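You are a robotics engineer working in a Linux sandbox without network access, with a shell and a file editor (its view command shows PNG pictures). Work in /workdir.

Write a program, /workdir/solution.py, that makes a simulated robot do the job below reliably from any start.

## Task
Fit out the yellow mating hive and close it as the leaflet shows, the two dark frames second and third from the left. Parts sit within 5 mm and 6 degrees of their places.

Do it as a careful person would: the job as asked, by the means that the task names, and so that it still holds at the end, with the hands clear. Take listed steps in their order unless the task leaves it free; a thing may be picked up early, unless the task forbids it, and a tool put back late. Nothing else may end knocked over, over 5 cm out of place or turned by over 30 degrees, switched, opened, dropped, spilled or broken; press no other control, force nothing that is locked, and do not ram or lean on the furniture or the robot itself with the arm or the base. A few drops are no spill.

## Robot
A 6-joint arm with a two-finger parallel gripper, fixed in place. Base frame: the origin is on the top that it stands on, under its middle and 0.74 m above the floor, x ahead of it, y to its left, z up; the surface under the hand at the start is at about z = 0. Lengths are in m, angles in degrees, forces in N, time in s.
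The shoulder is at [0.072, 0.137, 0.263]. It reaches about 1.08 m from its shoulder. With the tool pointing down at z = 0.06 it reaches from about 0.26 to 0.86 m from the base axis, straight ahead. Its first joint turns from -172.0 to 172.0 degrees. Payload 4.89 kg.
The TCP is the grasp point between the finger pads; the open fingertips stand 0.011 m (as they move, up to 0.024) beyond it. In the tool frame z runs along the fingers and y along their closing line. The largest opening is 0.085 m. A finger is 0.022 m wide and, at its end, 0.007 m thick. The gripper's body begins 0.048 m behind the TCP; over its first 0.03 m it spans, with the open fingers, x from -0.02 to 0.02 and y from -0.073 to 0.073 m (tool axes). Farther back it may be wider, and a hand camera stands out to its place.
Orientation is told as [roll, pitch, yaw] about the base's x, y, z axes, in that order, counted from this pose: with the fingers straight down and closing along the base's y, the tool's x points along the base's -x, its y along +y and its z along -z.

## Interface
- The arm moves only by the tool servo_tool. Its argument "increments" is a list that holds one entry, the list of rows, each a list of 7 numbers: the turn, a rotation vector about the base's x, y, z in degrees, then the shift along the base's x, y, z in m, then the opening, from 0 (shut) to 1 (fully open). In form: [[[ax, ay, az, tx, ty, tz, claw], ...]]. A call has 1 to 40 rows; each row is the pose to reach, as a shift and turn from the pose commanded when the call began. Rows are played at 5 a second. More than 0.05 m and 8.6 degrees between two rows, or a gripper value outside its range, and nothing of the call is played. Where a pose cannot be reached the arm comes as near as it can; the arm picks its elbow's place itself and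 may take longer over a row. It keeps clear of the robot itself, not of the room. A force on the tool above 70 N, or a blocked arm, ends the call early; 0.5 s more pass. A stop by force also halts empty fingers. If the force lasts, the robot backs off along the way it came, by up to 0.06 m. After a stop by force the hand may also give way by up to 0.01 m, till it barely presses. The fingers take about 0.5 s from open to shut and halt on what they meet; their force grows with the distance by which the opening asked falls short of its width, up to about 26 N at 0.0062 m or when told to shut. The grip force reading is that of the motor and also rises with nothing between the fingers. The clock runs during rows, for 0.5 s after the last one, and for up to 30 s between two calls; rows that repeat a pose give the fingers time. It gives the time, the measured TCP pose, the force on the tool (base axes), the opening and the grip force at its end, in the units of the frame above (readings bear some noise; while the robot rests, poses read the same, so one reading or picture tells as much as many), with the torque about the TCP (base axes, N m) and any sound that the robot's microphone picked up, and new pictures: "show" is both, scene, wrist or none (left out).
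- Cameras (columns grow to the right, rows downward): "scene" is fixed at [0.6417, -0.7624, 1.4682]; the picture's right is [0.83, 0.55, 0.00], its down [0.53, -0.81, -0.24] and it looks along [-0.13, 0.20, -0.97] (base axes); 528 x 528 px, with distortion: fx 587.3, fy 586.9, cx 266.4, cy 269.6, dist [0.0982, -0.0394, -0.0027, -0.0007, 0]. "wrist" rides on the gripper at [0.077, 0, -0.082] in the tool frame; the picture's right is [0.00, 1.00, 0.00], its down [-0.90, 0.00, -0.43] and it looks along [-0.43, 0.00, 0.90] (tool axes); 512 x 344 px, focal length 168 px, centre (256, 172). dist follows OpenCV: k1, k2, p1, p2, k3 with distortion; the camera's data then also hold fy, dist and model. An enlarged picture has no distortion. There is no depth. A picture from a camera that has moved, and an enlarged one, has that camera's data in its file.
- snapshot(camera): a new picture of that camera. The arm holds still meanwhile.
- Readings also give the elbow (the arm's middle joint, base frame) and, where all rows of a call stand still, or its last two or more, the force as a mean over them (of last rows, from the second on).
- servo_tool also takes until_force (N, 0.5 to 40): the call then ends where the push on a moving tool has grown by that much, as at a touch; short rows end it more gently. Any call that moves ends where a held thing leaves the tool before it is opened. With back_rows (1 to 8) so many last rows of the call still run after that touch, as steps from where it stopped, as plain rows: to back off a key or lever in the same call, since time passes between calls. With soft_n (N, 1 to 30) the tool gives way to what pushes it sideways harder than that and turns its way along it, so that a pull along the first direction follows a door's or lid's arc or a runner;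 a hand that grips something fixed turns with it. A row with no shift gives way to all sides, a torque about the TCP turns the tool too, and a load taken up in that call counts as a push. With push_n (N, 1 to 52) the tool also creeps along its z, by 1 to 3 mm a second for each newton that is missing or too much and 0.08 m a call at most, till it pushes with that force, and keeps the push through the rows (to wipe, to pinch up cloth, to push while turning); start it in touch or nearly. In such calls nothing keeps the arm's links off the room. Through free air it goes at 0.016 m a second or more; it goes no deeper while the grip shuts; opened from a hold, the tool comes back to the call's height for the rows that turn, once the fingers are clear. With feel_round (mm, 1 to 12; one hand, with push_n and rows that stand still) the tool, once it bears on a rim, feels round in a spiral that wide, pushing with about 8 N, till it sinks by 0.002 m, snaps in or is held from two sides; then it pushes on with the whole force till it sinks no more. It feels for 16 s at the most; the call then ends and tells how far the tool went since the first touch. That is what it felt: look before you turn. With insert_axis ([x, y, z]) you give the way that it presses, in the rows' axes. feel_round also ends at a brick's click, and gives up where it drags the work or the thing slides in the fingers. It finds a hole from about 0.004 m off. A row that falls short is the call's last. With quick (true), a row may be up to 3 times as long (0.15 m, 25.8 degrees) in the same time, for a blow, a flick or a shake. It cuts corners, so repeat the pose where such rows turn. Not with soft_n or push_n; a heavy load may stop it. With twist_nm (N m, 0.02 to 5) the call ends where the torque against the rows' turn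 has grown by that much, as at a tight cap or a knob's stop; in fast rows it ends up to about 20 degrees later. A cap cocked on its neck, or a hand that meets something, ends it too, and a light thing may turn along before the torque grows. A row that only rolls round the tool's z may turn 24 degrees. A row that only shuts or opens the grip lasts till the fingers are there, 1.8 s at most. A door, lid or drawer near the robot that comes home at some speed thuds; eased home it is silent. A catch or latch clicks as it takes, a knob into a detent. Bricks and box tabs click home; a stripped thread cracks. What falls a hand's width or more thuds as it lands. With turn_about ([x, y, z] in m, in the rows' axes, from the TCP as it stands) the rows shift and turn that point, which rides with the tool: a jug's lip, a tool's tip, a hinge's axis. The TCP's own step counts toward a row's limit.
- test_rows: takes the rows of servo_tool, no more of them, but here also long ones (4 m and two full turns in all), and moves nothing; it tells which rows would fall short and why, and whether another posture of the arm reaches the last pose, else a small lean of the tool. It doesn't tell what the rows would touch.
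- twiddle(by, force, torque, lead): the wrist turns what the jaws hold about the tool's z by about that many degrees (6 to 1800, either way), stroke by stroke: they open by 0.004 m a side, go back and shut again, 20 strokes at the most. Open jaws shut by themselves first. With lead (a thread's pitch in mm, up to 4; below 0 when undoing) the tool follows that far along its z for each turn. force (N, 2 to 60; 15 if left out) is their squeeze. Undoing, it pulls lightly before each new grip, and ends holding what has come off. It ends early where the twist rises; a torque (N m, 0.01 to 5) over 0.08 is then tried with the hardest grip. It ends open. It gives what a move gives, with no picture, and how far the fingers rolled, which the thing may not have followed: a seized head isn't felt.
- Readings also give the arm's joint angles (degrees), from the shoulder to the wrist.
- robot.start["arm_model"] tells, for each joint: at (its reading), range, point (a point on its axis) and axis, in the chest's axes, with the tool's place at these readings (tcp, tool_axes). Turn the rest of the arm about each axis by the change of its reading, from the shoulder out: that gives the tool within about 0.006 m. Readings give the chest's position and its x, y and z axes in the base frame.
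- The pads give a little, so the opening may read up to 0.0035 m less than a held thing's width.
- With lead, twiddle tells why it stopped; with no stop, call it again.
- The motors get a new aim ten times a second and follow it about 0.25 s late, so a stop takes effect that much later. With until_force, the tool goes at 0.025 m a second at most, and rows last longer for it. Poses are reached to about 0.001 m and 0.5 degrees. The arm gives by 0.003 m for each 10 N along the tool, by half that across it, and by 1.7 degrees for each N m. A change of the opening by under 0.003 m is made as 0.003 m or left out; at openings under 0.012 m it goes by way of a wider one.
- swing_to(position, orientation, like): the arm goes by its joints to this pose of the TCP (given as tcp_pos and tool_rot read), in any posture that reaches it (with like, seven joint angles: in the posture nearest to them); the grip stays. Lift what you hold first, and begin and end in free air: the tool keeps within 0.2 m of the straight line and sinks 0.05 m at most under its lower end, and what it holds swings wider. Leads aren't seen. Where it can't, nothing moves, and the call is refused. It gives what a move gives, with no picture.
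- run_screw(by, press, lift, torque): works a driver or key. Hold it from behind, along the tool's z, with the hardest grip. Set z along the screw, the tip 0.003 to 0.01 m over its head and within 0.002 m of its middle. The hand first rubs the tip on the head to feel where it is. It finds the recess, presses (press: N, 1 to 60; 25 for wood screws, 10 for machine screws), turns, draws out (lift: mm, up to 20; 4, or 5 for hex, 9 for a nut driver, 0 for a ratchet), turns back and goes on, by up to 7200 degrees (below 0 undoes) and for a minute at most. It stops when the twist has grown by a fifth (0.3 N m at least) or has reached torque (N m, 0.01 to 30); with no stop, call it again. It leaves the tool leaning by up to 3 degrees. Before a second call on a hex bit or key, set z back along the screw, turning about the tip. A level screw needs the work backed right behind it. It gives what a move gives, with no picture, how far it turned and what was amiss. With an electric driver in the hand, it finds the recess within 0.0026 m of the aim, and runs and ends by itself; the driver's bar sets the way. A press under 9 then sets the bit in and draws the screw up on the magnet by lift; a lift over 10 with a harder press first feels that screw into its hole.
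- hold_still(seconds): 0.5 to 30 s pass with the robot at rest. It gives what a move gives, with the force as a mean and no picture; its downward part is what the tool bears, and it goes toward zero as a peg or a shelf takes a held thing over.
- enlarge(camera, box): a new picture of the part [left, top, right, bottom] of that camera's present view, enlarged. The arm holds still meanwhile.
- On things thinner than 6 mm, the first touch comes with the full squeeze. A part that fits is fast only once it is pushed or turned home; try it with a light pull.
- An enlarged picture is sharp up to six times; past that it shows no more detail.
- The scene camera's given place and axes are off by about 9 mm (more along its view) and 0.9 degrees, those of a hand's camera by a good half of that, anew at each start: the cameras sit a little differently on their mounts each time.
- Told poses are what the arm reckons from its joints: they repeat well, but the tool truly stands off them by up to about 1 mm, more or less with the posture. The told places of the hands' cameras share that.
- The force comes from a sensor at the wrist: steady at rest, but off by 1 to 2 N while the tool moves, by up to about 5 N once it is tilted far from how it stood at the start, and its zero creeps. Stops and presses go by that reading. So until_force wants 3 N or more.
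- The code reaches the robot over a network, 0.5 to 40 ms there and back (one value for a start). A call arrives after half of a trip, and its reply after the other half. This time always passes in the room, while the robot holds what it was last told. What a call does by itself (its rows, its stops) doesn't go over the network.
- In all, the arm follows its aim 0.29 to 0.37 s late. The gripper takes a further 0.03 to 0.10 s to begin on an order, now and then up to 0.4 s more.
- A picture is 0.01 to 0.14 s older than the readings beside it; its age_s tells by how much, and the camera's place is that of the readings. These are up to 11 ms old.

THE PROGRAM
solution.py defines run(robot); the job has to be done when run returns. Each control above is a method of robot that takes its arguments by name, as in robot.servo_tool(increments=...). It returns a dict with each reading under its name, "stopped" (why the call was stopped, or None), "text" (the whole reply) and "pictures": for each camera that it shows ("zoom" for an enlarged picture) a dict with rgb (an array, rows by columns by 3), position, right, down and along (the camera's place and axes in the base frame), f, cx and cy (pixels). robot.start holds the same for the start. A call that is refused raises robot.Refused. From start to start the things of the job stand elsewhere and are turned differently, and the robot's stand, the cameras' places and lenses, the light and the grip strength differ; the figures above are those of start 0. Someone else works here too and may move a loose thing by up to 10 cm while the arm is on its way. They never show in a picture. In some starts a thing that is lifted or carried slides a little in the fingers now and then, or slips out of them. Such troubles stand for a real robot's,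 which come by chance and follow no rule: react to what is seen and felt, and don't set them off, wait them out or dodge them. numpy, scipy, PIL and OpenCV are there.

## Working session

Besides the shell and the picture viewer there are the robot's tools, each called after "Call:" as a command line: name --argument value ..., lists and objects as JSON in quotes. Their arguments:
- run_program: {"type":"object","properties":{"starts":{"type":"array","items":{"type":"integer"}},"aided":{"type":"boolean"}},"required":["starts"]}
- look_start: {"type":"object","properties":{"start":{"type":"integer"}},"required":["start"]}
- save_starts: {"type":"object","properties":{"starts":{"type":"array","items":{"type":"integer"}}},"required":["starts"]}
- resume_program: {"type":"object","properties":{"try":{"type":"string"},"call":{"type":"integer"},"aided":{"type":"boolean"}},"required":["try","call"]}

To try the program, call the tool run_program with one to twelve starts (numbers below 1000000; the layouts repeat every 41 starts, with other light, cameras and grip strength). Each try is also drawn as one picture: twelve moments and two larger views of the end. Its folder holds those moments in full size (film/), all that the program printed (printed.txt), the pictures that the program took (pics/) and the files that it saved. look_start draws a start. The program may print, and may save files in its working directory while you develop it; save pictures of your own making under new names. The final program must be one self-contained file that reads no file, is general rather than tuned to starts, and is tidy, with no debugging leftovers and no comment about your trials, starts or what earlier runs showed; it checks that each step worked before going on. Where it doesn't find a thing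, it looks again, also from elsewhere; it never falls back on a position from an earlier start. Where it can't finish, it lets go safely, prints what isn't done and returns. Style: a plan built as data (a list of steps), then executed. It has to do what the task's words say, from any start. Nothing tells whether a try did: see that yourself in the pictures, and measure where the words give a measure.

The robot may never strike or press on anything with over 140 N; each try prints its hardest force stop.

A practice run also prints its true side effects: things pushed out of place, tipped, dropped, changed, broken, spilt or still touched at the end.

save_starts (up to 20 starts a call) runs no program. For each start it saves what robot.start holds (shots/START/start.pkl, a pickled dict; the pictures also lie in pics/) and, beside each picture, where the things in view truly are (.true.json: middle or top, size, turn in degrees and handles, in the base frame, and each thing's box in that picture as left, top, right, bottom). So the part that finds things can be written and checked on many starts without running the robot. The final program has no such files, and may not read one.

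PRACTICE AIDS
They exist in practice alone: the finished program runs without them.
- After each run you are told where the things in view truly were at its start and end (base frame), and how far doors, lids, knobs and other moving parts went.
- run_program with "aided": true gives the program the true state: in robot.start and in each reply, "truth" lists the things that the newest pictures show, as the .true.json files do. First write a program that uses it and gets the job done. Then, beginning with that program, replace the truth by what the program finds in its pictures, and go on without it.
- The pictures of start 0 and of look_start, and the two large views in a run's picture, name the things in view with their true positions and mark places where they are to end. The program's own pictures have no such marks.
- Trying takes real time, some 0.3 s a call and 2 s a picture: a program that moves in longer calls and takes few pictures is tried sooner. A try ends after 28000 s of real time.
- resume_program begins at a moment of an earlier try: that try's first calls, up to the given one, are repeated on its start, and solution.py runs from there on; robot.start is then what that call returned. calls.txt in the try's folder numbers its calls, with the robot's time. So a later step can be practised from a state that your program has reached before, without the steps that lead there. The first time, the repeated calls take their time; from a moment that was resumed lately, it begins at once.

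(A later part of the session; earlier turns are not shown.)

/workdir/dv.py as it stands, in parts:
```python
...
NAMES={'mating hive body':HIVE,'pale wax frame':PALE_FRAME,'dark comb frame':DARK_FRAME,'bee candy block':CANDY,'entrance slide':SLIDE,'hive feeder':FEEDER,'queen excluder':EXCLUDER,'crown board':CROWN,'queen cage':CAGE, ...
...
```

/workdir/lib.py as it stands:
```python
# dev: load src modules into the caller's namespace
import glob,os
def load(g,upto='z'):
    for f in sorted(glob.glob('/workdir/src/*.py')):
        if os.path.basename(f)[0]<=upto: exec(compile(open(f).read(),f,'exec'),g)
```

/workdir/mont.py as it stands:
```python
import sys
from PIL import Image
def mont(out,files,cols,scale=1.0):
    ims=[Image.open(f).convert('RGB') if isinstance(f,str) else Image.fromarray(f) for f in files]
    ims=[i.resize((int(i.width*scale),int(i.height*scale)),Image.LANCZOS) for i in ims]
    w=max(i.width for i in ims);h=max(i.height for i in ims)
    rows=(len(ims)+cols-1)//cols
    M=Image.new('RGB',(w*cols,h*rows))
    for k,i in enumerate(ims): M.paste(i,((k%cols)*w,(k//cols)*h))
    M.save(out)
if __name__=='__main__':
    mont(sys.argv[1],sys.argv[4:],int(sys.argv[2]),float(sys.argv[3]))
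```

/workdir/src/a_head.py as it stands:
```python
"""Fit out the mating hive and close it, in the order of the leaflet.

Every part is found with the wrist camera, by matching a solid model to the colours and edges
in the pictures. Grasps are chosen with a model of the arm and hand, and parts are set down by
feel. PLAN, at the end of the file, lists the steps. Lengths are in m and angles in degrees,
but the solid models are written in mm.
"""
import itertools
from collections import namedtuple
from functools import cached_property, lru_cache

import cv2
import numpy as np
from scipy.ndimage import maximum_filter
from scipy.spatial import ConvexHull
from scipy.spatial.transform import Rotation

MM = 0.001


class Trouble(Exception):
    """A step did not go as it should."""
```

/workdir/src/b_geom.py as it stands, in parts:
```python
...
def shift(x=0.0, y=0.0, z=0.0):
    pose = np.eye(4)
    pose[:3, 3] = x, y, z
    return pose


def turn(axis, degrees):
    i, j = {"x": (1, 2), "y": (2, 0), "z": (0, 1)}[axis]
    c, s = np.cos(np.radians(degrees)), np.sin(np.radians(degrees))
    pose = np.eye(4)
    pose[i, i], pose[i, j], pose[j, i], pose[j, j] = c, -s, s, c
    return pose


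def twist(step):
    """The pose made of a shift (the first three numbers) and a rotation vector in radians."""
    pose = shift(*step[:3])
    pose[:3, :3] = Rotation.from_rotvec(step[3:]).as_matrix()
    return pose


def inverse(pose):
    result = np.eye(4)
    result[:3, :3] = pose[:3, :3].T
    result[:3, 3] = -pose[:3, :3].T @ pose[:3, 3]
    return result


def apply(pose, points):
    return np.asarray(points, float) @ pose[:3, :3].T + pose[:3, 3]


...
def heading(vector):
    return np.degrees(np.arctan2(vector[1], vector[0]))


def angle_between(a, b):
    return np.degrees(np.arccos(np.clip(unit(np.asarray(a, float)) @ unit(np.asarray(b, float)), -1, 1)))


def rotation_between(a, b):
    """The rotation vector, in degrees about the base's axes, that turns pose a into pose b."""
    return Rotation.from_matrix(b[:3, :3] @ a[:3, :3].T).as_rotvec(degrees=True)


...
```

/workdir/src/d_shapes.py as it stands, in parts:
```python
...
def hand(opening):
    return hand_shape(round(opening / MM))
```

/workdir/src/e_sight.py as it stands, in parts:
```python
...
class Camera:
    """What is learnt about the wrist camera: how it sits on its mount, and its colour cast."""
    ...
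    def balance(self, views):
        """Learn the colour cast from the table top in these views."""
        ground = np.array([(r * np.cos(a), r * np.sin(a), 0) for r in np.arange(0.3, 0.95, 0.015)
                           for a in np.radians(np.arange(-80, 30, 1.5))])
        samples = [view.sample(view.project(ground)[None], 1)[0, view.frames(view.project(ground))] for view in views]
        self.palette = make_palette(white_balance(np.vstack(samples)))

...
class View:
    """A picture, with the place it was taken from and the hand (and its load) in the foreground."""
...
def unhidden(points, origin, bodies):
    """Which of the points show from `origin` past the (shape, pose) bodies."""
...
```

```bash
cd /workdir && cat > src/g_arm.py <<'E'


# ---------------------------------------------------------------- the arm

HUB = np.array([0.06, 0.0, 0.263])
UPPER_ARM, FOREARM, SIDE_STEP, WRIST_STEP, TOOL_LENGTH = 0.425, 0.392, 0.134, 0.1, 0.242
JOINT_LIMITS = np.array([(-165, 165), (-85, 105), (16, 158), (-55, 260), (20, 160), (-170, 170)]).T
DOWN = turn("y", 180)
CAMERA_IN_TOOL = shift(0.077, 0, -0.082) @ turn("y", -25.5) @ turn("z", 90)


def arm_frames(joints):
    """The frames of the shoulder, elbow, wrist, wrist centre and tool."""
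    shoulder = shift(*HUB) @ turn("z", joints[0])
    elbow = shoulder @ turn("y", joints[1]) @ shift(z=UPPER_ARM)
    wrist = elbow @ turn("y", joints[2]) @ shift(z=FOREARM) @ turn("y", -joints[3])
    centre = wrist @ shift(WRIST_STEP, SIDE_STEP)
    tool = centre @ turn("x", 90 - joints[4]) @ turn("z", -joints[5]) @ DOWN @ shift(z=TOOL_LENGTH)
    return shoulder, elbow, wrist, centre, tool


def tool_pose(joints):
    return arm_frames(joints)[-1]


def joints_for(tool):
    """The joint angles that give this pose of the tool, or None."""
    centre = tool[:3, 3] - TOOL_LENGTH * tool[:3, 2] - HUB
    radius = np.hypot(*centre[:2])
    if radius < SIDE_STEP + 0.05:
        return None
    base = heading(centre) - np.degrees(np.arcsin(SIDE_STEP / radius))
    axes = turn("z", -base) @ tool @ DOWN
    pitch, lean, roll = np.arctan2(axes[0, 2], axes[2, 2]), -np.arcsin(axes[1, 2]), np.arctan2(axes[1, 0], axes[1, 1])
    out = np.sqrt(radius ** 2 - SIDE_STEP ** 2) - WRIST_STEP * np.cos(pitch)
    up = centre[2] + WRIST_STEP * np.sin(pitch)
    bend = np.arccos(np.clip((out ** 2 + up ** 2 - UPPER_ARM ** 2 - FOREARM ** 2) / (2 * UPPER_ARM * FOREARM), -1, 1))
    lift = np.arctan2(out, up) - np.arctan2(FOREARM * np.sin(bend), UPPER_ARM + FOREARM * np.cos(bend))
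    joints = np.array([base, *np.degrees([lift, bend, lift + bend - pitch, np.pi / 2 - lean, -roll])])
    return joints if ((joints > JOINT_LIMITS[0]) & (joints < JOINT_LIMITS[1])).all() else None


def limbs(joints):
    """The arm as capsules: end, end and radius."""
    shoulder, elbow, wrist, centre, tool = arm_frames(joints)
    ends = [(shoulder, (0, 0.06, 0), shoulder, (0, 0.158, 0), 0.064), (shoulder, (0, 0.138, 0), elbow, (0, 0.138, 0), 0.074),
            (elbow, (0, 0.007, 0), wrist, (0, 0.007, 0), 0.055), (wrist, (0, -0.03, 0), wrist, (0, 0.15, 0), 0.05),
            (centre, (-0.12, 0, 0), centre, (0.02, 0, 0), 0.05), (tool, (0, 0, -0.27), tool, (0, 0, -0.17), 0.05)]
    return [(apply(a, at_a), apply(b, at_b), radius) for a, at_a, b, at_b, radius in ends]


def capsule_gap(points, start, end, radius):
    run = end - start
    along = np.clip((points - start) @ run / (run @ run), 0, 1)
    return np.sqrt(((points - start - along[:, None] * run) ** 2).sum(1).min()) - radius


class Room:
    """The (shape, pose) bodies that are to be kept clear of, with the table and the robot's stand."""

    ENOUGH = 0.03

    def __init__(self, bodies):
        self.bodies = list(bodies) + [(STAND, np.eye(4))]
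        self.wires = [apply(pose, shape.wire) for shape, pose in self.bodies]
        self.lows, self.highs = (np.array([end(wire, axis=0) for wire in self.wires]) for end in (np.min, np.max))

    def near(self, points, reach):
        return np.flatnonzero(((points.min(0) - reach < self.highs) & (points.max(0) + reach > self.lows)).all(1))

    def gap_to(self, shape, pose, table=True):
        corners = apply(pose, shape.corners)
        gaps = [gap(shape, pose, *self.bodies[i], self.ENOUGH) for i in self.near(corners, self.ENOUGH)]
        return min(gaps + [self.ENOUGH] + [corners[:, 2].min()] * table)

    def gap_to_arm(self, joints, carried=()):
        """The clearance of the arm from the bodies, and from what the wrist carries."""
        least, tool = self.ENOUGH, tool_pose(joints)
        for number, (start, end, radius) in enumerate(limbs(joints)):
            wires = [self.wires[i] for i in self.near(np.array([start, end]), radius + self.ENOUGH)
                     if number > 1 or self.bodies[i][0] is not STAND]
            wires += [apply(tool @ pose, shape.wire[::3]) for shape, pose in carried if number < 3]
            least = min([least, min(start[2], end[2]) - radius] + [capsule_gap(wire, start, end, radius) for wire in wires])
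        return least

    def clearance(self, joints, carried):
        """The clearance of the whole robot; that of the big limbs counts threefold."""
        tool = tool_pose(joints)
        return min([3 * self.gap_to_arm(joints, carried)] + [self.gap_to(shape, tool @ pose) for shape, pose in carried])

    def route(self, start, goal, carried):
        """Joint angles to pass through on a free way from start to goal, or None."""
        margin = min(0.02, *(self.clearance(end, carried) - 0.002 for end in (start, goal)))
        raised = np.array([0, -1, 0, -1, 0, 0])
        tucked = [np.array([end[0], 0, 80, 80, 90, end[5]]) for end in (start, goal)]
        ways = [[start, goal]] + [[start, start + raised * angle, goal + raised * angle, goal] for angle in (8, 16, 28)]
        for way in ways + [[start, *tucked, goal]]:
            steps = np.vstack([np.linspace(a, b, int(np.abs(b - a).max() / 2) + 2) for a, b in zip(way, way[1:])])
            if all(self.clearance(joints, carried) > margin for joints in steps[::2]):
                return steps
        return None


class Arm:
    """Moves the robot and keeps its latest readings."""

    def __init__(self, robot):
        self.robot, self.opening = robot, FULL_OPENING
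        self.note(robot.start)

    def note(self, reply):
        self.reply, self.width = reply, reply["grip_width"]
        self.pose = shift(*reply["tcp_pos"])
        self.pose[:3, :3] = Rotation.from_euler("xyz", reply["tool_rot"], degrees=True).as_matrix() @ DOWN[:3, :3]
        self.joints = np.delete(reply["joint angles"], 2)
        return reply.get("stopped")

    def play(self, poses, **guards):
        """Pass through the poses, one a row. Tells why the robot stopped on the way, if it did."""
        origin, rows = self.pose, []
        for number, pose in enumerate(poses, 1):
            rows.append([*rotation_between(origin, pose), *(pose - origin)[:3, 3], self.opening / FULL_OPENING])
            if len(rows) == 40 or np.linalg.norm(rows[-1][:3]) > 150 or number == len(poses):
                stopped = self.note(self.robot.servo_tool(increments=[np.array(rows).tolist()], **guards))
                if stopped:
                    return stopped
                origin, rows = pose, []
        return None

    def follow(self, poses, speed, **guards):
        """Go along a chain of poses, easing in and out."""
        poses = [self.pose] + list(poses)
        lengths = [max(np.linalg.norm((b - a)[:3, 3]), np.linalg.norm(rotation_between(a, b)) / 200, 1e-6)
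                   for a, b in zip(poses, poses[1:])]
        marks = np.concatenate([[0], np.cumsum(lengths)])
        count = int(marks[-1] / (speed * 0.2)) + (3 if speed > 0.03 else 1)
        paces = np.minimum(np.minimum(np.arange(1, count + 1), np.arange(count, 0, -1)), 3 if speed > 0.03 else 1)
        at = np.minimum(marks[-1] * np.cumsum(paces) / paces.sum(), marks[-1])
        rows = np.tile(np.eye(4), (count, 1, 1))
        rows[:, :3, :3] = Slerp(marks, Rotation.from_matrix(np.array(poses)[:, :3, :3]))(at).as_matrix()
        rows[:, :3, 3] = np.column_stack([np.interp(at, marks, np.array(poses)[:, axis, 3]) for axis in range(3)])
        return self.play([*rows, rows[-1]], **guards)

    def move(self, pose, speed=0.08, **guards):
        return self.follow([pose], speed, **guards)

    def swing(self, steps, speed=0.17):
        stopped = self.follow([tool_pose(joints) for joints in steps[1:]], speed)
        if stopped:
            raise Trouble(f"the arm was stopped on its way ({stopped})")

    def set_fingers(self, opening):
        self.opening = float(np.clip(opening, 0, FULL_OPENING))
        return self.play([self.pose] * 3)

    def straighten_wrist(self):
        """Bring the wrist to the posture that joints_for plans with."""
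        if self.joints[4] < 0:
            like = np.insert(joints_for(self.pose), 2, 0).tolist()
            self.note(self.robot.swing_to(position=self.pose[:3, 3].tolist(), orientation=list(self.reply["tool_rot"]), like=like))
E
sed -i 's/import Rotation$/import Rotation, Slerp/' src/a_head.py
cat > t7.py <<'E'
from dv import *
for s in range(27):
    st=pickle.load(open(f'shots/{s}/start.pkl','rb'))
    class Rb: start=st
    a=Arm(Rb); T=tool_pose(a.joints); q=joints_for(a.pose)
    p=st['pictures']['wrist']; v=View(p,Camera(),[]); d=inverse(a.pose@CAMERA_IN_TOOL)@v.mount
    print(s,a.joints,'%.1f %.2f'%(np.linalg.norm((T-a.pose)[:3,3])*1e3,np.linalg.norm(rotation_between(T,a.pose))),None if q is None else np.abs(q-a.joints).max().round(2),'%.1f %.1f'%(np.linalg.norm(d[:3,3])*1e3,np.linalg.norm(rotation_between(np.eye(4),d))),round(p['f'],1),'%.2f'%a.pose[2,3])
print([k for k in st], [k for k in p])
E
python t7.py
```

```text
0 [ -5.1   9.1  93.8 102.9  90.   -5.1] 0.6 0.00 0.06 1.1 0.1 168.2 0.35
1 [  27.7   38.1   48.3  266.5  -90.1 -152.4] 0.2 0.05 180.15 1.1 0.1 168.2 0.38
2 [ 28.8 -11.1 115.1 104.1  90.   28.8] 0.9 0.10 0.07 1.0 0.1 168.2 0.34
3 [ 23.9   2.5 109.9 112.4  90.   23.9] 0.5 0.10 0.06 0.9 0.1 168.2 0.30
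4 [  3.3  11.7  90.6 102.4  90.    3.3] 0.6 0.10 0.07 0.9 0.1 168.2 0.35
5 [ 27.6  -6.2 115.4 109.3  90.1  27.6] 0.6 0.15 0.12 1.1 0.1 168.2 0.31
6 [  9.2 -12.1 114.9 102.8  90.    9.2] 0.6 0.00 0.07 1.1 0.1 168.2 0.35
7 [  9.8  -2.  106.4 104.4  90.    9.7] 0.5 0.10 0.05 1.1 0.1 168.2 0.35
8 [ -4.    9.5  93.4 102.9  90.   -4. ] 0.5 0.00 0.05 1.1 0.1 168.2 0.35
9 [ 21.5 -12.9 122.2 109.2  90.   21.5] 0.7 0.11 0.09 1.1 0.1 168.2 0.31
10 [  6.4  12.7  89.5 102.2  90.    6.4] 0.5 0.00 0.05 0.9 0.1 168.2 0.35
11 [ 27.2  14.1  90.1 104.2  90.   27.2] 0.5 0.00 0.07 1.0 0.1 168.2 0.34
12 [ 25.    2.4 103.7 106.2  90.   24.9] 0.7 0.10 0.05 1.2 0.1 168.2 0.34
13 [-45.7   4.6  94.9  99.5  90.  -45.7] 0.3 0.00 0.02 1.1 0.1 168.2 0.38
14 [  6.7  12.8  89.4 102.1  90.    6.7] 0.8 0.10 0.06 1.1 0.1 168.2 0.35
15 [-43.3   1.2 112.2 113.5  90.  -43.3] 0.3 0.10 0.08 0.9 0.1 168.2 0.29
16 [ 13.7  -7.8 122.7 114.9  90.   13.7] 0.5 0.00 0.04 0.9 0.1 168.2 0.28
17 [ 30.7   3.4 103.4 106.8  90.   30.7] 0.9 0.00 0.09 0.9 0.1 168.2 0.33
18 [ 31.2   9.5  99.4 108.8  90.   31.2] 0.7 0.10 0.07 1.2 0.1 168.2 0.31
19 [ 19.7   4.3 109.3 113.7  90.1  19.7] 0.5 0.13 0.11 1.3 0.1 168.2 0.29
20 [ 33.3 -15.5 116.9 101.4  90.   33.3] 0.5 0.10 0.08 1.4 0.1 168.2 0.35
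21 [ 15.4  -9.2 108.   98.8  90.   15.4] 0.1 0.00 0.01 0.9 0.1 168.2 0.38
22 [ 28.8  19.8  80.1 100.   90.   28.9] 0.9 0.14 0.06 1.5 0.0 168.2 0.35
23 [ 14.3   8.1  93.5 101.6  90.   14.4] 0.8 0.10 0.08 1.1 0.1 168.2 0.36
24 [ -8.5   2.7 101.3 104.   90.   -8.5] 0.9 0.00 0.09 0.7 0.1 168.2 0.35
25 [ -4.2  -0.3 101.2 101.   90.   -4.3] 0.5 0.01 0.05 0.9 0.1 168.2 0.37
26 [  9.8  11.8  95.6 107.4  90.    9.8] 0.4 0.00 0.09 0.7 0.1 168.2 0.32
['stopped', 'text', 'time', 'tcp_pos', 'tool_rot', 'ft_force', 'torque', 'grip_width', 'grasp_force', 'joint angles', 'elbow', 'chest position', 'chest axes', 'pictures', 'arm_model'] ['position', 'right', 'down', 'along', 'f', 'cx', 'cy', 'age_s', 'rgb']
```

```bash
cd /workdir && cat > src/h_bench.py <<'E'


# ---------------------------------------------------------------- getting about and taking pictures

class Bench:
    """The robot at its table, and what it knows of the things there."""

    def __init__(self, robot):
        self.robot, self.arm, self.camera = robot, Arm(robot), Camera()
        self.things, self.load, self.load_pose = [], None, None

    def bodies(self, *without):
        return [(thing.shape, thing.pose) for thing in self.things
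                if thing.pose is not None and thing is not self.load and thing not in without]

    def carried(self):
        """The hand and its load, in the tool's frame."""
        if self.load is None:
            return [(hand(self.arm.opening), np.eye(4))]
        return [(hand(max(self.arm.width, 0)), np.eye(4)), (self.load.shape, self.load_pose)]

    def travel(self, joints):
        """Go to these joint angles if there is a free way."""
        steps = Room(self.bodies()).route(self.arm.joints, joints, self.carried())
        if steps is not None:
            self.arm.swing(steps, 0.13 if self.load else 0.2)
        return steps is not None

    def picture(self, points=None):
        """A picture from where the hand is, enlarged on the points as far as they fit in."""
        size = np.array(self.robot.start["pictures"]["wrist"]["rgb"].shape[1::-1])
        zoom = 1
        if points is not None:
            local = apply(inverse(self.arm.pose @ CAMERA_IN_TOOL @ twist(self.camera.correction)), points)
            pixels = size / 2 + self.robot.start["pictures"]["wrist"]["f"] * local[:, :2] / local[:, 2:].clip(0.01)
            low, high = pixels.min(0).clip(0, size), pixels.max(0).clip(0, size)
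            zoom = min(5, (size / (high - low + 16)).min())
        if zoom < 1.15:
            picture = self.robot.snapshot(camera="wrist")["pictures"]["wrist"]
        else:
            corner = ((low + high - size / zoom) / 2).clip(0, size - size / zoom)
            frame = [int(value) for value in (*corner, *(corner + size / zoom))]
            picture = self.robot.enlarge(camera="wrist", box=frame)["pictures"]["zoom"]
        return View(picture, self.camera, [(shape, self.arm.pose @ pose) for shape, pose in self.carried()])

    def overlook(self, reach, target):
        """A wide picture of the target from high up, taken without turning the arm's base."""
        centre = shift(*apply(shift(*HUB) @ turn("z", self.arm.joints[0]), (reach, SIDE_STEP, 0.45)))
        options = []
        for yaw, pitch in itertools.product(range(0, 360, 15), range(-40, 51, 10)):
            tool = centre @ turn("z", yaw) @ turn("y", pitch) @ DOWN @ shift(z=TOOL_LENGTH)
            joints, eye = joints_for(tool), tool @ CAMERA_IN_TOOL @ turn("x", 15)
            if joints is not None and joints[1] < 30:
                miss = angle_between(eye[:3, 2], target - eye[:3, 3])
                options.append((miss + 0.03 * np.abs(joints - self.arm.joints).max(), joints))
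        self.arm.swing(np.linspace(self.arm.joints, min(options, key=lambda option: option[0])[1], 60), 0.2)
        return self.picture()

    def look_at(self, points, count, subject=(), earlier=()):
        """Pictures of the points from as different sides as can be reached."""
        centre = (points.min(0) + points.max(0)) / 2
        nearest = 0.22 + 0.7 * np.linalg.norm(points - centre, axis=1).max()
        probes = centre + 0.4 * (points[::max(1, len(points) // 8)] - centre)
        others, room, options = self.bodies(*subject), Room(self.bodies()), []
        for azimuth, lean, far in itertools.product(range(0, 360, 30), (15, 33), (1, 1.4, 1.9)):
            stand = shift(*centre) @ turn("z", azimuth) @ turn("x", 180 + lean) @ shift(z=-nearest * far)
            hidden = 1 - unhidden(probes, stand[:3, 3], others).mean()
            for roll in range(0, 360, 45):
                eye = stand @ turn("z", roll) @ turn("x", -10)
                joints = joints_for(eye @ inverse(CAMERA_IN_TOOL))
                if joints is not None:
                    options.append((0.8 * far + 3 * hidden + max(0, angle_between(tool_pose(joints)[:3, 2], (0, 0, -1)) - 30) / 30,
                                    eye, joints))
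        views = []
        for _ in range(count):
            eyes = [view.pose for view in [*earlier, *views]]

            def cost(option):
                alike = sum(1.5 * np.exp(-(angle_between(option[1][:3, 3] - centre, eye[:3, 3] - centre) / 35) ** 2)
                            + 0.6 * np.exp(-(angle_between(option[1][:3, 1], eye[:3, 1]) / 60) ** 2) for eye in eyes)
                return option[0] + alike + np.abs((option[2] - self.arm.joints) * [2, 1, 1, 1, 1, 1]).max() / 300

            free = (joints for _, _, joints in sorted(options, key=cost)
                    if room.clearance(joints, self.carried()) > 0.025 and self.same_side(room, joints))
            if any(self.travel(joints) for joints in itertools.islice(free, 12)):
                views.append(self.picture(points))
        return views

    def same_side(self, room, joints):
        """Whether the base can turn to these joint angles without its shoulder sweeping anything."""
        bases = np.linspace(self.arm.joints[0], joints[0], int(abs(joints[0] - self.arm.joints[0]) / 5) + 2)
        return all(room.shoulder_is_free(round(base)) for base in bases[1:])
E
python - <<'E'
s=open('/workdir/src/g_arm.py').read()
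s=s.replace('''    def clearance(self, joints, carried):''','''    def shoulder_is_free(self, base):
        if base not in self.sweeps:
            self.sweeps[base] = self.gap_to_arm(np.array([base, -10, 70, 60, 90, 0])) > 0.002
        return self.sweeps[base]

    def clearance(self, joints, carried):''')
s=s.replace('''        self.bodies = list(bodies) + [(STAND, np.eye(4))]
''','''        self.bodies, self.sweeps = list(bodies) + [(STAND, np.eye(4))], {}
''')
open('/workdir/src/g_arm.py','w').write(s)
E
cat > build.py <<'E'
# build.py [tail.py ...]: src modules (+ dev tails) -> solution.py
import glob,sys
txt=''.join(open(f).read() for f in sorted(glob.glob('/workdir/src/*.py')))
for f in sys.argv[1:]: txt+='\n\n'+open(f).read()
open('/workdir/solution.py','w').write(txt); compile(txt,'solution.py','exec'); print(txt.count('\n'),'lines')
E
cat > exp/s1.py <<'E'
import pickle
def run(robot):
    b=Bench(robot); arm=b.arm
    arm.move(shift(0,0,0.47-arm.pose[2,3])@arm.pose,0.2); arm.straighten_wrist()
    V=[]
    T=[(0.3,0.3,0.1),(0.7,0.2,0),(0.7,-0.25,0),(0.3,-0.3,0)]
    for reach,ts in ((0.58,T),(0.36,T[::-1])):
        for t in ts:
            v=b.overlook(reach,np.array(t))
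            V.append(dict(pic=dict(rgb=v.rgb,f=v.focal,cx=v.centre[0]+.5,cy=v.centre[1]+.5,position=v.mount[:3,3],right=v.mount[:3,0],down=v.mount[:3,1],along=v.mount[:3,2]),tool=arm.pose,q=arm.joints,truth=arm.reply.get('truth')))
    pickle.dump((V,robot.start.get('truth')),open('log.pkl','wb'))
    print(arm.reply['time'])
E
python build.py exp/s1.py && python - <<'E'
import sys; sys.path.insert(0,'/workdir')
from dv import *
st=pickle.load(open('shots/15/start.pkl','rb'))
class Rb:
    start=st
    def servo_tool(s,increments): 
        r=np.array(increments[0]); d=np.diff(np.vstack([np.zeros(7),r]),axis=0)
        R=Rotation.from_rotvec(np.vstack([np.zeros(3),r[:,:3]]),degrees=True)
        T=shift(*(b.arm.pose[:3,3]+r[-1,3:6])); T[:3,:3]=R[-1].as_matrix()@b.arm.pose[:3,:3]; q=joints_for(T)
        print(len(r),np.linalg.norm(d[:,3:6],axis=1).max().round(3),np.degrees((R[1:]*R[:-1].inv()).magnitude()).max().round(1),q,T[:3,3])
        return {**st,'tcp_pos':T[:3,3],'tool_rot':Rotation.from_matrix((T@DOWN)[:3,:3]).as_euler('xyz',degrees=True),'joint angles':np.insert(q,2,0)}
    def snapshot(s,camera): return st
b=Bench(Rb()); b.arm.move(shift(0,0,0.47-b.arm.pose[2,3])@b.arm.pose,0.2)
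T=[(0.3,0.3,0.1),(0.7,0.2,0),(0.7,-0.25,0),(0.3,-0.3,0)]
for reach,ts in ((0.58,T),(0.36,T[::-1])):
    for t in ts: b.overlook(reach,np.array(t))
E
```

```text
856 lines
8 0.036 0.0 [-43.291  -2.991  89.396  86.405  90.    -43.291] [ 0.493 -0.224  0.47 ]
13 0.015 7.8 [-43.291  19.591  51.841  22.654  77.277  10.921] [ 0.481 -0.14   0.557]
9 0.023 7.8 [-43.291  13.916  65.139  57.368  55.528  54.907] [ 0.614 -0.15   0.528]
10 0.021 7.8 [-43.291  12.12   73.577  88.599  80.426 106.952] [ 0.61  -0.279  0.475]
9 0.021 7.1 [-43.291  13.084  67.869  66.114 103.564 138.483] [ 0.491 -0.3    0.486]
9 0.028 7.7 [-43.291 -17.716 101.024  83.007  99.996  91.735] [ 0.384 -0.179  0.475]
19 0.007 7.6 [-43.291 -17.384 105.353 105.739  80.671 -26.83 ] [ 0.494 -0.171  0.486]
11 0.014 7.7 [-43.291 -17.749 101.377  84.614  60.015 -88.027] [ 0.499 -0.064  0.503]
20 0.01 7.8 [-43.291 -13.831  89.742  40.39   70.254  25.327] [0.374 0.001 0.528]
```

Call:
run_program --starts '[0,1,10,13,15,18,20,24]' --aided true

```text
start 0: the program ran to its end; ended at 29 s after 17 calls; force stops 0; side effects: none; picture: runs/011_start0/film.png
truly, at the start (base frame, m): mating hive body middle [0.46, -0.33, 0.059], turned 0.0 degrees; pale wax frame middle [0.035, -0.322, 0.06], turned -5.0 degrees; dark comb frame middle [0.215, -0.337, 0.06], turned -5.0 degrees; dark comb frame middle [0.08, -0.326, 0.06], turned -5.0 degrees; pale wax frame middle [0.17, -0.334, 0.06], turned -5.0 degrees; pale wax frame middle [0.26, -0.341, 0.06], turned -5.0 degrees; bee candy block middle [0.842, -0.551, 0.053], turned 50.0 degrees; bee candy block middle [0.85, -0.267, 0.053], turned 89.0 degrees; entrance slide middle [0.859, -0.48, 0.014], turned 33.0 degrees; hive feeder middle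 [0.665, -0.348, 0.056], turned -157.0 degrees; queen excluder middle [0.125, -0.33, 0.057], turned -5.0 degrees; crown board middle [0.643, -0.524, 0.019], turned -161.0 degrees; queen cage middle [0.745, -0.295, 0.037], turned 34.0 degrees; feed hole cork middle [0.915, -0.357, 0.019], turned 179.0 degrees; hive roof middle [0.132, -0.506, 0.039], turned -5.0 degrees; mating hive leaflet middle [0.421, 0.024, 0.133], turned -12.0 degrees
truly, at the end (base frame, m): mating hive body middle [0.46, -0.33, 0.059], turned 0.0 degrees; pale wax frame middle [0.035, -0.322, 0.06], turned -5.0 degrees; dark comb frame middle [0.215, -0.337, 0.06], turned -5.0 degrees; dark comb frame middle [0.08, -0.326, 0.06], turned -5.0 degrees; pale wax frame middle [0.17, -0.334, 0.06], turned -5.0 degrees; pale wax frame middle [0.26, -0.341, 0.06], turned -5.0 degrees; bee candy block middle [0.842, -0.551, 0.053], turned 50.0 degrees; bee candy block middle [0.85, -0.267, 0.053], turned 89.0 degrees; entrance slide middle [0.859, -0.48, 0.014], turned 33.0 degrees; hive feeder middle [0.665, -0.348, 0.056], turned -157.0 degrees; queen excluder middle [0.125, -0.33, 0.057], turned -5.0 degrees; crown board middle [0.643, -0.524, 0.019], turned -161.0 degrees; queen cage middle [0.745, -0.295, 0.037], turned 34.0 degrees; feed hole cork middle [0.915, -0.357, 0.019], turned 179.0 degrees; hive roof middle [0.132, -0.506, 0.039], turned -5.0 degrees; mating hive leaflet middle [0.421, 0.024, 0.133], turned -12.0 degrees
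28.7

start 1: the program ran to its end; ended at 27 s after 18 calls; force stops 0; side effects: none; picture: runs/011_start1/film.png
truly, at the start (base frame, m): mating hive body middle [0.592, -0.002, 0.059], turned -82.0 degrees; pale wax frame middle [0.251, -0.289, 0.06], turned 47.0 degrees; dark comb frame middle [0.374, -0.158, 0.06], turned 47.0 degrees; dark comb frame middle [0.282, -0.256, 0.06], turned 47.0 degrees; pale wax frame middle [0.343, -0.191, 0.06], turned 47.0 degrees; pale wax frame middle [0.405, -0.126, 0.06], turned 47.0 degrees; bee candy block middle [0.814, 0.178, 0.053], turned 145.0 degrees; bee candy block middle [0.784, 0.087, 0.053], turned -168.0 degrees; entrance slide middle [0.864, 0.203, 0.017], turned -115.0 degrees; hive feeder middle [0.734, 0.164, 0.056], turned 47.0 degrees; queen excluder middle [0.313, -0.224, 0.057], turned 47.0 degrees; crown board middle [0.943, 0.118, 0.019], turned 47.0 degrees; queen cage middle [0.803, 0.33, 0.037], turned 139.0 degrees; feed hole cork middle [0.661, 0.255, 0.011], turned -138.0 degrees; hive roof middle [0.413, -0.393, 0.039], turned -142.0 degrees; mating hive leaflet middle [0.295, 0.257, 0.133], turned 49.0 degrees
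truly, at the end (base frame, m): mating hive body middle [0.592, -0.002, 0.059], turned -82.0 degrees; pale wax frame middle [0.251, -0.289, 0.06], turned 47.0 degrees; dark comb frame middle [0.374, -0.158, 0.06], turned 47.0 degrees; dark comb frame middle [0.282, -0.256, 0.06], turned 47.0 degrees; pale wax frame middle [0.343, -0.191, 0.06], turned 47.0 degrees; pale wax frame middle [0.405, -0.126, 0.06], turned 47.0 degrees; bee candy block middle [0.814, 0.178, 0.053], turned 145.0 degrees; bee candy block middle [0.784, 0.087, 0.053], turned -168.0 degrees; entrance slide middle [0.864, 0.203, 0.017], turned -115.0 degrees; hive feeder middle [0.734, 0.164, 0.056], turned 47.0 degrees; queen excluder middle [0.313, -0.224, 0.057], turned 47.0 degrees; crown board middle [0.943, 0.118, 0.019], turned 47.0 degrees; queen cage middle [0.803, 0.33, 0.037], turned 139.0 degrees; feed hole cork middle [0.661, 0.255, 0.011], turned -138.0 degrees; hive roof middle [0.413, -0.393, 0.039], turned -142.0 degrees; mating hive leaflet middle [0.308, 0.254, 0.133], turned 50.0 degrees
26.6

start 10: the program ran to its end; ended at 23 s after 17 calls; force stops 0; side effects: none; picture: runs/011_start10/film.png
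truly, at the start (base frame, m): mating hive body middle [0.615, -0.034, 0.059], turned 133.0 degrees; pale wax frame middle [0.253, -0.29, 0.06], turned 48.0 degrees; dark comb frame middle [0.373, -0.156, 0.06], turned 48.0 degrees; dark comb frame middle [0.283, -0.256, 0.06], turned 48.0 degrees; pale wax frame middle [0.343, -0.189, 0.06], turned 48.0 degrees; pale wax frame middle [0.403, -0.122, 0.06], turned 48.0 degrees; bee candy block middle [0.845, 0.272, 0.053], turned 152.0 degrees; bee candy block middle [0.782, 0.187, 0.053], turned 45.0 degrees; entrance slide middle [0.868, 0.221, 0.032], turned 45.0 degrees; hive feeder middle [0.666, 0.173, 0.056], turned 103.0 degrees; queen excluder middle [0.313, -0.223, 0.057], turned 48.0 degrees; crown board middle [0.939, 0.151, 0.019], turned -138.0 degrees; queen cage middle [0.767, 0.309, 0.037], turned -4.0 degrees; feed hole cork middle [0.844, 0.346, 0.019], turned 24.0 degrees; hive roof middle [0.458, -0.323, 0.039], turned 48.0 degrees; feeder board middle [0.845, 0.18, 0.027], turned 45.0 degrees
truly, at the end (base frame, m): mating hive body middle [0.615, -0.034, 0.059], turned 133.0 degrees; pale wax frame middle [0.253, -0.29, 0.06], turned 48.0 degrees; dark comb frame middle [0.373, -0.156, 0.06], turned 48.0 degrees; dark comb frame middle [0.283, -0.256, 0.06], turned 48.0 degrees; pale wax frame middle [0.343, -0.189, 0.06], turned 48.0 degrees; pale wax frame middle [0.403, -0.122, 0.06], turned 48.0 degrees; bee candy block middle [0.845, 0.272, 0.053], turned 152.0 degrees; bee candy block middle [0.782, 0.187, 0.053], turned 45.0 degrees; entrance slide middle [0.868, 0.221, 0.032], turned 45.0 degrees; hive feeder middle [0.666, 0.173, 0.056], turned 103.0 degrees; queen excluder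 middle [0.313, -0.223, 0.057], turned 48.0 degrees; crown board middle [0.939, 0.151, 0.019], turned -138.0 degrees; queen cage middle [0.767, 0.309, 0.037], turned -4.0 degrees; feed hole cork middle [0.844, 0.346, 0.019], turned 24.0 degrees; hive roof middle [0.458, -0.323, 0.039], turned 48.0 degrees; mating hive leaflet middle [0.301, 0.312, 0.133], turned 46.0 degrees
23.2

start 13: the program ran to its end; ended at 32 s after 17 calls; force stops 0; side effects: none; picture: runs/011_start13/film.png
truly, at the start (base frame, m): mating hive body middle [0.691, -0.029, 0.059], turned 137.0 degrees; pale wax frame middle [0.278, -0.258, 0.06], turned 46.0 degrees; dark comb frame middle [0.402, -0.128, 0.06], turned 46.0 degrees; dark comb frame middle [0.309, -0.226, 0.06], turned 46.0 degrees; pale wax frame middle [0.371, -0.161, 0.06], turned 46.0 degrees; pale wax frame middle [0.433, -0.096, 0.06], turned 46.0 degrees; bee candy block middle [0.767, 0.273, 0.053], turned 45.0 degrees; bee candy block middle [0.714, 0.263, 0.053], turned 35.0 degrees; entrance slide middle [0.86, 0.283, 0.014], turned -45.0 degrees; hive feeder middle [0.787, 0.166, 0.056], turned -144.0 degrees; queen excluder middle [0.34, -0.193, 0.057], turned 46.0 degrees; crown board middle [0.998, 0.199, 0.019], turned 35.0 degrees; queen cage middle [0.831, 0.231, 0.037], turned 88.0 degrees; feed hole cork middle [0.882, 0.405, 0.019], turned 90.0 degrees; hive roof middle [0.547, -0.247, 0.039], turned 55.0 degrees; frame board middle [0.42, -0.239, 0.049], turned 46.0 degrees
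truly, at the end (base frame, m): mating hive body middle [0.691, -0.029, 0.059], turned 137.0 degrees; pale wax frame middle [0.278, -0.258, 0.06], turned 46.0 degrees; dark comb frame middle [0.402, -0.128, 0.06], turned 46.0 degrees; dark comb frame middle [0.309, -0.226, 0.06], turned 46.0 degrees; pale wax frame middle [0.371, -0.161, 0.06], turned 46.0 degrees; pale wax frame middle [0.433, -0.096, 0.06], turned 46.0 degrees; bee candy block middle [0.767, 0.273, 0.053], turned 45.0 degrees; bee candy block middle [0.714, 0.263, 0.053], turned 35.0 degrees; entrance slide middle [0.86, 0.283, 0.014], turned -45.0 degrees; hive feeder middle [0.787, 0.166, 0.056], turned -144.0 degrees; queen excluder middle [0.34, -0.193, 0.057], turned 46.0 degrees; crown board middle [0.998, 0.199, 0.019], turned 35.0 degrees; queen cage middle [0.831, 0.231, 0.037], turned 88.0 degrees; feed hole cork middle [0.882, 0.405, 0.019], turned 90.0 degrees; hive roof middle [0.547, -0.247, 0.039], turned 55.0 degrees
31.7

start 15: the program ran to its end; ended at 28 s after 17 calls; force stops 0; side effects: none; picture: runs/011_start15/film.png
truly, at the start (base frame, m): mating hive body middle [0.646, 0.009, 0.059], turned -116.0 degrees; pale wax frame middle [0.264, -0.229, 0.06], turned 47.0 degrees; dark comb frame middle [0.386, -0.097, 0.06], turned 47.0 degrees; dark comb frame middle [0.295, -0.196, 0.06], turned 47.0 degrees; pale wax frame middle [0.356, -0.13, 0.06], turned 47.0 degrees; pale wax frame middle [0.417, -0.063, 0.06], turned 47.0 degrees; bee candy block middle [0.817, 0.218, 0.053], turned -97.0 degrees; bee candy block middle [0.8, 0.316, 0.053], turned 46.0 degrees; entrance slide middle [0.794, 0.415, 0.009], turned -148.0 degrees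; hive feeder middle [0.728, 0.205, 0.056], turned 24.0 degrees; queen excluder middle [0.325, -0.163, 0.057], turned 47.0 degrees; crown board middle [0.914, 0.182, 0.019], turned 45.0 degrees; queen cage middle [0.655, 0.281, 0.037], turned -55.0 degrees; feed hole cork middle [0.649, 0.386, 0.011], turned 67.0 degrees; hive roof middle [0.469, -0.265, 0.039], turned 47.0 degrees; frame board middle [0.406, -0.208, 0.049], turned 47.0 degrees
truly, at the end (base frame, m): mating hive body middle [0.646, 0.009, 0.059], turned -116.0 degrees; pale wax frame middle [0.264, -0.229, 0.06], turned 47.0 degrees; dark comb frame middle [0.386, -0.097, 0.06], turned 47.0 degrees; dark comb frame middle [0.295, -0.196, 0.06], turned 47.0 degrees; pale wax frame middle [0.356, -0.13, 0.06], turned 47.0 degrees; pale wax frame middle [0.417, -0.063, 0.06], turned 47.0 degrees; bee candy block middle [0.817, 0.218, 0.053], turned -97.0 degrees; bee candy block middle [0.8, 0.316, 0.053], turned 46.0 degrees; entrance slide middle [0.794, 0.415, 0.009], turned -148.0 degrees; hive feeder middle [0.728, 0.205, 0.056], turned 24.0 degrees; queen excluder middle [0.325, -0.163, 0.057], turned 47.0 degrees; crown board middle [0.914, 0.182, 0.019], turned 45.0 degrees; queen cage middle [0.655, 0.281, 0.037], turned -55.0 degrees; feed hole cork middle [0.649, 0.386, 0.011], turned 67.0 degrees; hive roof middle [0.469, -0.265, 0.039], turned 47.0 degrees
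28.2

start 18: the program ran to its end; ended at 22 s after 17 calls; force stops 0; side effects: none; picture: runs/011_start18/film.png
truly, at the start (base frame, m): mating hive body middle [0.605, -0.1, 0.059], turned -85.0 degrees; pale wax frame middle [0.206, -0.329, 0.06], turned 44.0 degrees; dark comb frame middle [0.336, -0.204, 0.06], turned 44.0 degrees; dark comb frame middle [0.239, -0.298, 0.06], turned 44.0 degrees; pale wax frame middle [0.304, -0.235, 0.06], turned 44.0 degrees; pale wax frame middle [0.369, -0.173, 0.06], turned 44.0 degrees; bee candy block middle [0.771, 0.107, 0.053], turned -135.0 degrees; bee candy block middle [0.735, 0.192, 0.053], turned 94.0 degrees; entrance slide middle [0.786, 0.294, 0.014], turned 57.0 degrees; hive feeder middle [0.696, 0.093, 0.056], turned -119.0 degrees; queen excluder middle [0.271, -0.267, 0.057], turned 44.0 degrees; crown board middle [0.879, 0.076, 0.019], turned 45.0 degrees; queen cage middle [0.813, 0.231, 0.037], turned 160.0 degrees; feed hole cork middle [0.603, 0.249, 0.011], turned -3.0 degrees; hive roof middle [0.382, -0.403, 0.039], turned 53.0 degrees; mating hive leaflet middle [0.271, 0.237, 0.133], turned 56.0 degrees
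truly, at the end (base frame, m): mating hive body middle [0.605, -0.1, 0.059], turned -85.0 degrees; pale wax frame middle [0.206, -0.329, 0.06], turned 44.0 degrees; dark comb frame middle [0.336, -0.204, 0.06], turned 44.0 degrees; dark comb frame middle [0.239, -0.298, 0.06], turned 44.0 degrees; pale wax frame middle [0.304, -0.235, 0.06], turned 44.0 degrees; pale wax frame middle [0.369, -0.173, 0.06], turned 44.0 degrees; bee candy block middle [0.771, 0.107, 0.053], turned -135.0 degrees; bee candy block middle [0.735, 0.192, 0.053], turned 94.0 degrees; entrance slide middle [0.786, 0.294, 0.014], turned 57.0 degrees; hive feeder middle [0.696, 0.093, 0.056], turned -119.0 degrees; queen excluder middle [0.271, -0.267, 0.057], turned 44.0 degrees; crown board middle [0.879, 0.076, 0.019], turned 45.0 degrees; queen cage middle [0.813, 0.231, 0.037], turned 160.0 degrees; feed hole cork middle [0.603, 0.249, 0.011], turned -3.0 degrees; hive roof middle [0.382, -0.403, 0.039], turned 53.0 degrees; mating hive leaflet middle [0.271, 0.237, 0.133], turned 56.0 degrees
22.1

start 20: the program ran to its end; ended at 21 s after 17 calls; force stops 0; side effects: none; picture: runs/011_start20/film.png
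truly, at the start (base frame, m): mating hive body middle [0.597, 0.027, 0.059], turned 135.0 degrees; pale wax frame middle [0.249, -0.292, 0.06], turned 44.0 degrees; dark comb frame middle [0.379, -0.167, 0.06], turned 44.0 degrees; dark comb frame middle [0.281, -0.26, 0.06], turned 44.0 degrees; pale wax frame middle [0.346, -0.198, 0.06], turned 44.0 degrees; pale wax frame middle [0.411, -0.136, 0.06], turned 44.0 degrees; bee candy block middle [0.768, 0.285, 0.053], turned 167.0 degrees; bee candy block middle [0.773, 0.093, 0.053], turned -48.0 degrees; entrance slide middle [0.879, 0.212, 0.032], turned 43.0 degrees; hive feeder middle [0.716, 0.159, 0.056], turned 43.0 degrees; queen excluder middle [0.314, -0.229, 0.057], turned 44.0 degrees; crown board middle [0.921, 0.101, 0.019], turned 43.0 degrees; queen cage middle [0.832, 0.143, 0.037], turned -163.0 degrees; feed hole cork middle [0.677, 0.356, 0.011], turned 68.0 degrees; hive roof middle [0.4, -0.391, 0.039], turned -129.0 degrees; mating hive leaflet middle [0.287, 0.249, 0.133], turned 52.0 degrees
truly, at the end (base frame, m): mating hive body middle [0.597, 0.027, 0.059], turned 135.0 degrees; pale wax frame middle [0.249, -0.292, 0.06], turned 44.0 degrees; dark comb frame middle [0.379, -0.167, 0.06], turned 44.0 degrees; dark comb frame middle [0.281, -0.26, 0.06], turned 44.0 degrees; pale wax frame middle [0.346, -0.198, 0.06], turned 44.0 degrees; pale wax frame middle [0.411, -0.136, 0.06], turned 44.0 degrees; bee candy block middle [0.768, 0.285, 0.053], turned 167.0 degrees; bee candy block middle [0.773, 0.093, 0.053], turned -48.0 degrees; entrance slide middle [0.879, 0.212, 0.032], turned 43.0 degrees; hive feeder middle [0.716, 0.159, 0.056], turned 43.0 degrees; queen excluder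 middle [0.314, -0.229, 0.057], turned 44.0 degrees; crown board middle [0.921, 0.101, 0.019], turned 43.0 degrees; queen cage middle [0.832, 0.143, 0.037], turned -163.0 degrees; feed hole cork middle [0.677, 0.356, 0.011], turned 68.0 degrees; hive roof middle [0.4, -0.391, 0.039], turned -129.0 degrees; mating hive leaflet middle [0.287, 0.249, 0.133], turned 52.0 degrees
21.4

start 24: the program ran to its end; ended at 29 s after 17 calls; force stops 0; side effects: none; picture: runs/011_start24/film.png
truly, at the start (base frame, m): mating hive body middle [0.612, 0.039, 0.059], turned 145.0 degrees; pale wax frame middle [0.261, -0.217, 0.06], turned 47.0 degrees; dark comb frame middle [0.383, -0.085, 0.06], turned 47.0 degrees; dark comb frame middle [0.292, -0.184, 0.06], turned 47.0 degrees; pale wax frame middle [0.353, -0.118, 0.06], turned 47.0 degrees; pale wax frame middle [0.413, -0.052, 0.06], turned 47.0 degrees; bee candy block middle [0.829, 0.321, 0.053], turned -39.0 degrees; bee candy block middle [0.706, 0.313, 0.053], turned -159.0 degrees; entrance slide middle [0.855, 0.281, 0.032], turned 39.0 degrees; hive feeder middle [0.689, 0.24, 0.056], turned 39.0 degrees; queen excluder middle [0.322, -0.151, 0.057], turned 47.0 degrees; crown board middle [0.917, 0.184, 0.019], turned -156.0 degrees; queen cage middle [0.78, 0.399, 0.037], turned -156.0 degrees; feed hole cork middle [0.832, 0.404, 0.019], turned -47.0 degrees; hive roof middle [0.444, -0.266, 0.039], turned 46.0 degrees
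truly, at the end (base frame, m): mating hive body middle [0.612, 0.039, 0.059], turned 145.0 degrees; pale wax frame middle [0.261, -0.217, 0.06], turned 47.0 degrees; dark comb frame middle [0.383, -0.085, 0.06], turned 47.0 degrees; dark comb frame middle [0.292, -0.184, 0.06], turned 47.0 degrees; pale wax frame middle [0.353, -0.118, 0.06], turned 47.0 degrees; pale wax frame middle [0.413, -0.052, 0.06], turned 47.0 degrees; bee candy block middle [0.829, 0.321, 0.053], turned -39.0 degrees; bee candy block middle [0.706, 0.313, 0.053], turned -159.0 degrees; entrance slide middle [0.855, 0.281, 0.032], turned 39.0 degrees; hive feeder middle [0.689, 0.24, 0.056], turned 39.0 degrees; queen excluder middle [0.322, -0.151, 0.057], turned 47.0 degrees; crown board middle [0.917, 0.184, 0.019], turned -156.0 degrees; queen cage middle [0.78, 0.399, 0.037], turned -156.0 degrees; feed hole cork middle [0.832, 0.404, 0.019], turned -47.0 degrees; hive roof middle [0.444, -0.266, 0.039], turned 46.0 degrees
29.2
```

```bash
cd /workdir && head -c 1500 runs/011_start1/calls.txt; ls runs/011_start1 runs/011_start1/film; cat >> dv.py <<'E'
import re
def survey(s,run='011'):
    L,tr=pickle.load(open(f'runs/{run}_start{s}/log.pkl','rb')); cam=Camera()
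    V=[View(l['pic'],cam,[(hand(0.085),l['tool'])]) for l in L]; cam.balance(V)
    return V,[t for t in tr if t['name'] in NAMES],L
E
python - <<'E'
import sys; sys.path.insert(0,'/workdir')
from dv import *
V,tr,L=survey(1); print([l['q'] for l in L])
V2,tr,L=survey(13)
mont('tmp/a.png',[v.rgb for v in V+V2],4,0.7)
E
```

```text
1 1.9 s servo_tool
2 7.6 s swing_to
3 9.7 s servo_tool
4 9.7 s snapshot
5 12.8 s servo_tool
6 12.8 s snapshot
7 15.1 s servo_tool
8 15.1 s snapshot
9 17.2 s servo_tool
10 17.2 s snapshot
11 19.5 s servo_tool
12 19.5 s snapshot
13 21.6 s servo_tool
14 21.6 s snapshot
15 24.1 s servo_tool
16 24.1 s snapshot
17 26.6 s servo_tool
18 26.6 s snapshot
runs/011_start1:
calls.txt
film
film.png
log.pkl
pics
printed.txt
solution.py

runs/011_start1/film:
00_0s.png
01_0s.png
02_8s.png
03_8s.png
04_13s.png
05_13s.png
06_19s.png
07_19s.png
08_27s.png
09_27s.png
10_27s.png
11_27s.png
[array([27.6, 13.6, 66.1, 60.2, 85.9, 11.9]), array([ 27.6,  12.1,  74.5,  92.8, 109. ,  71.4]), array([ 27.6,  12.6,  69.7,  71.9, 128.9, 106. ]), array([ 27.4,  15.3,  61.4,  47.2, 118. , 140.2]), array([ 27.4, -16.1,  94.6,  57.3, 124.7, 124.2]), array([ 27.6, -17.9, 102. ,  86.6, 130.4,  86.8]), array([ 27.7, -16.9, 106.2, 112.2, 109.8,  38.5]), array([ 27.5, -17.6, 100.9,  83.1,  89.8,  12.9])]
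```

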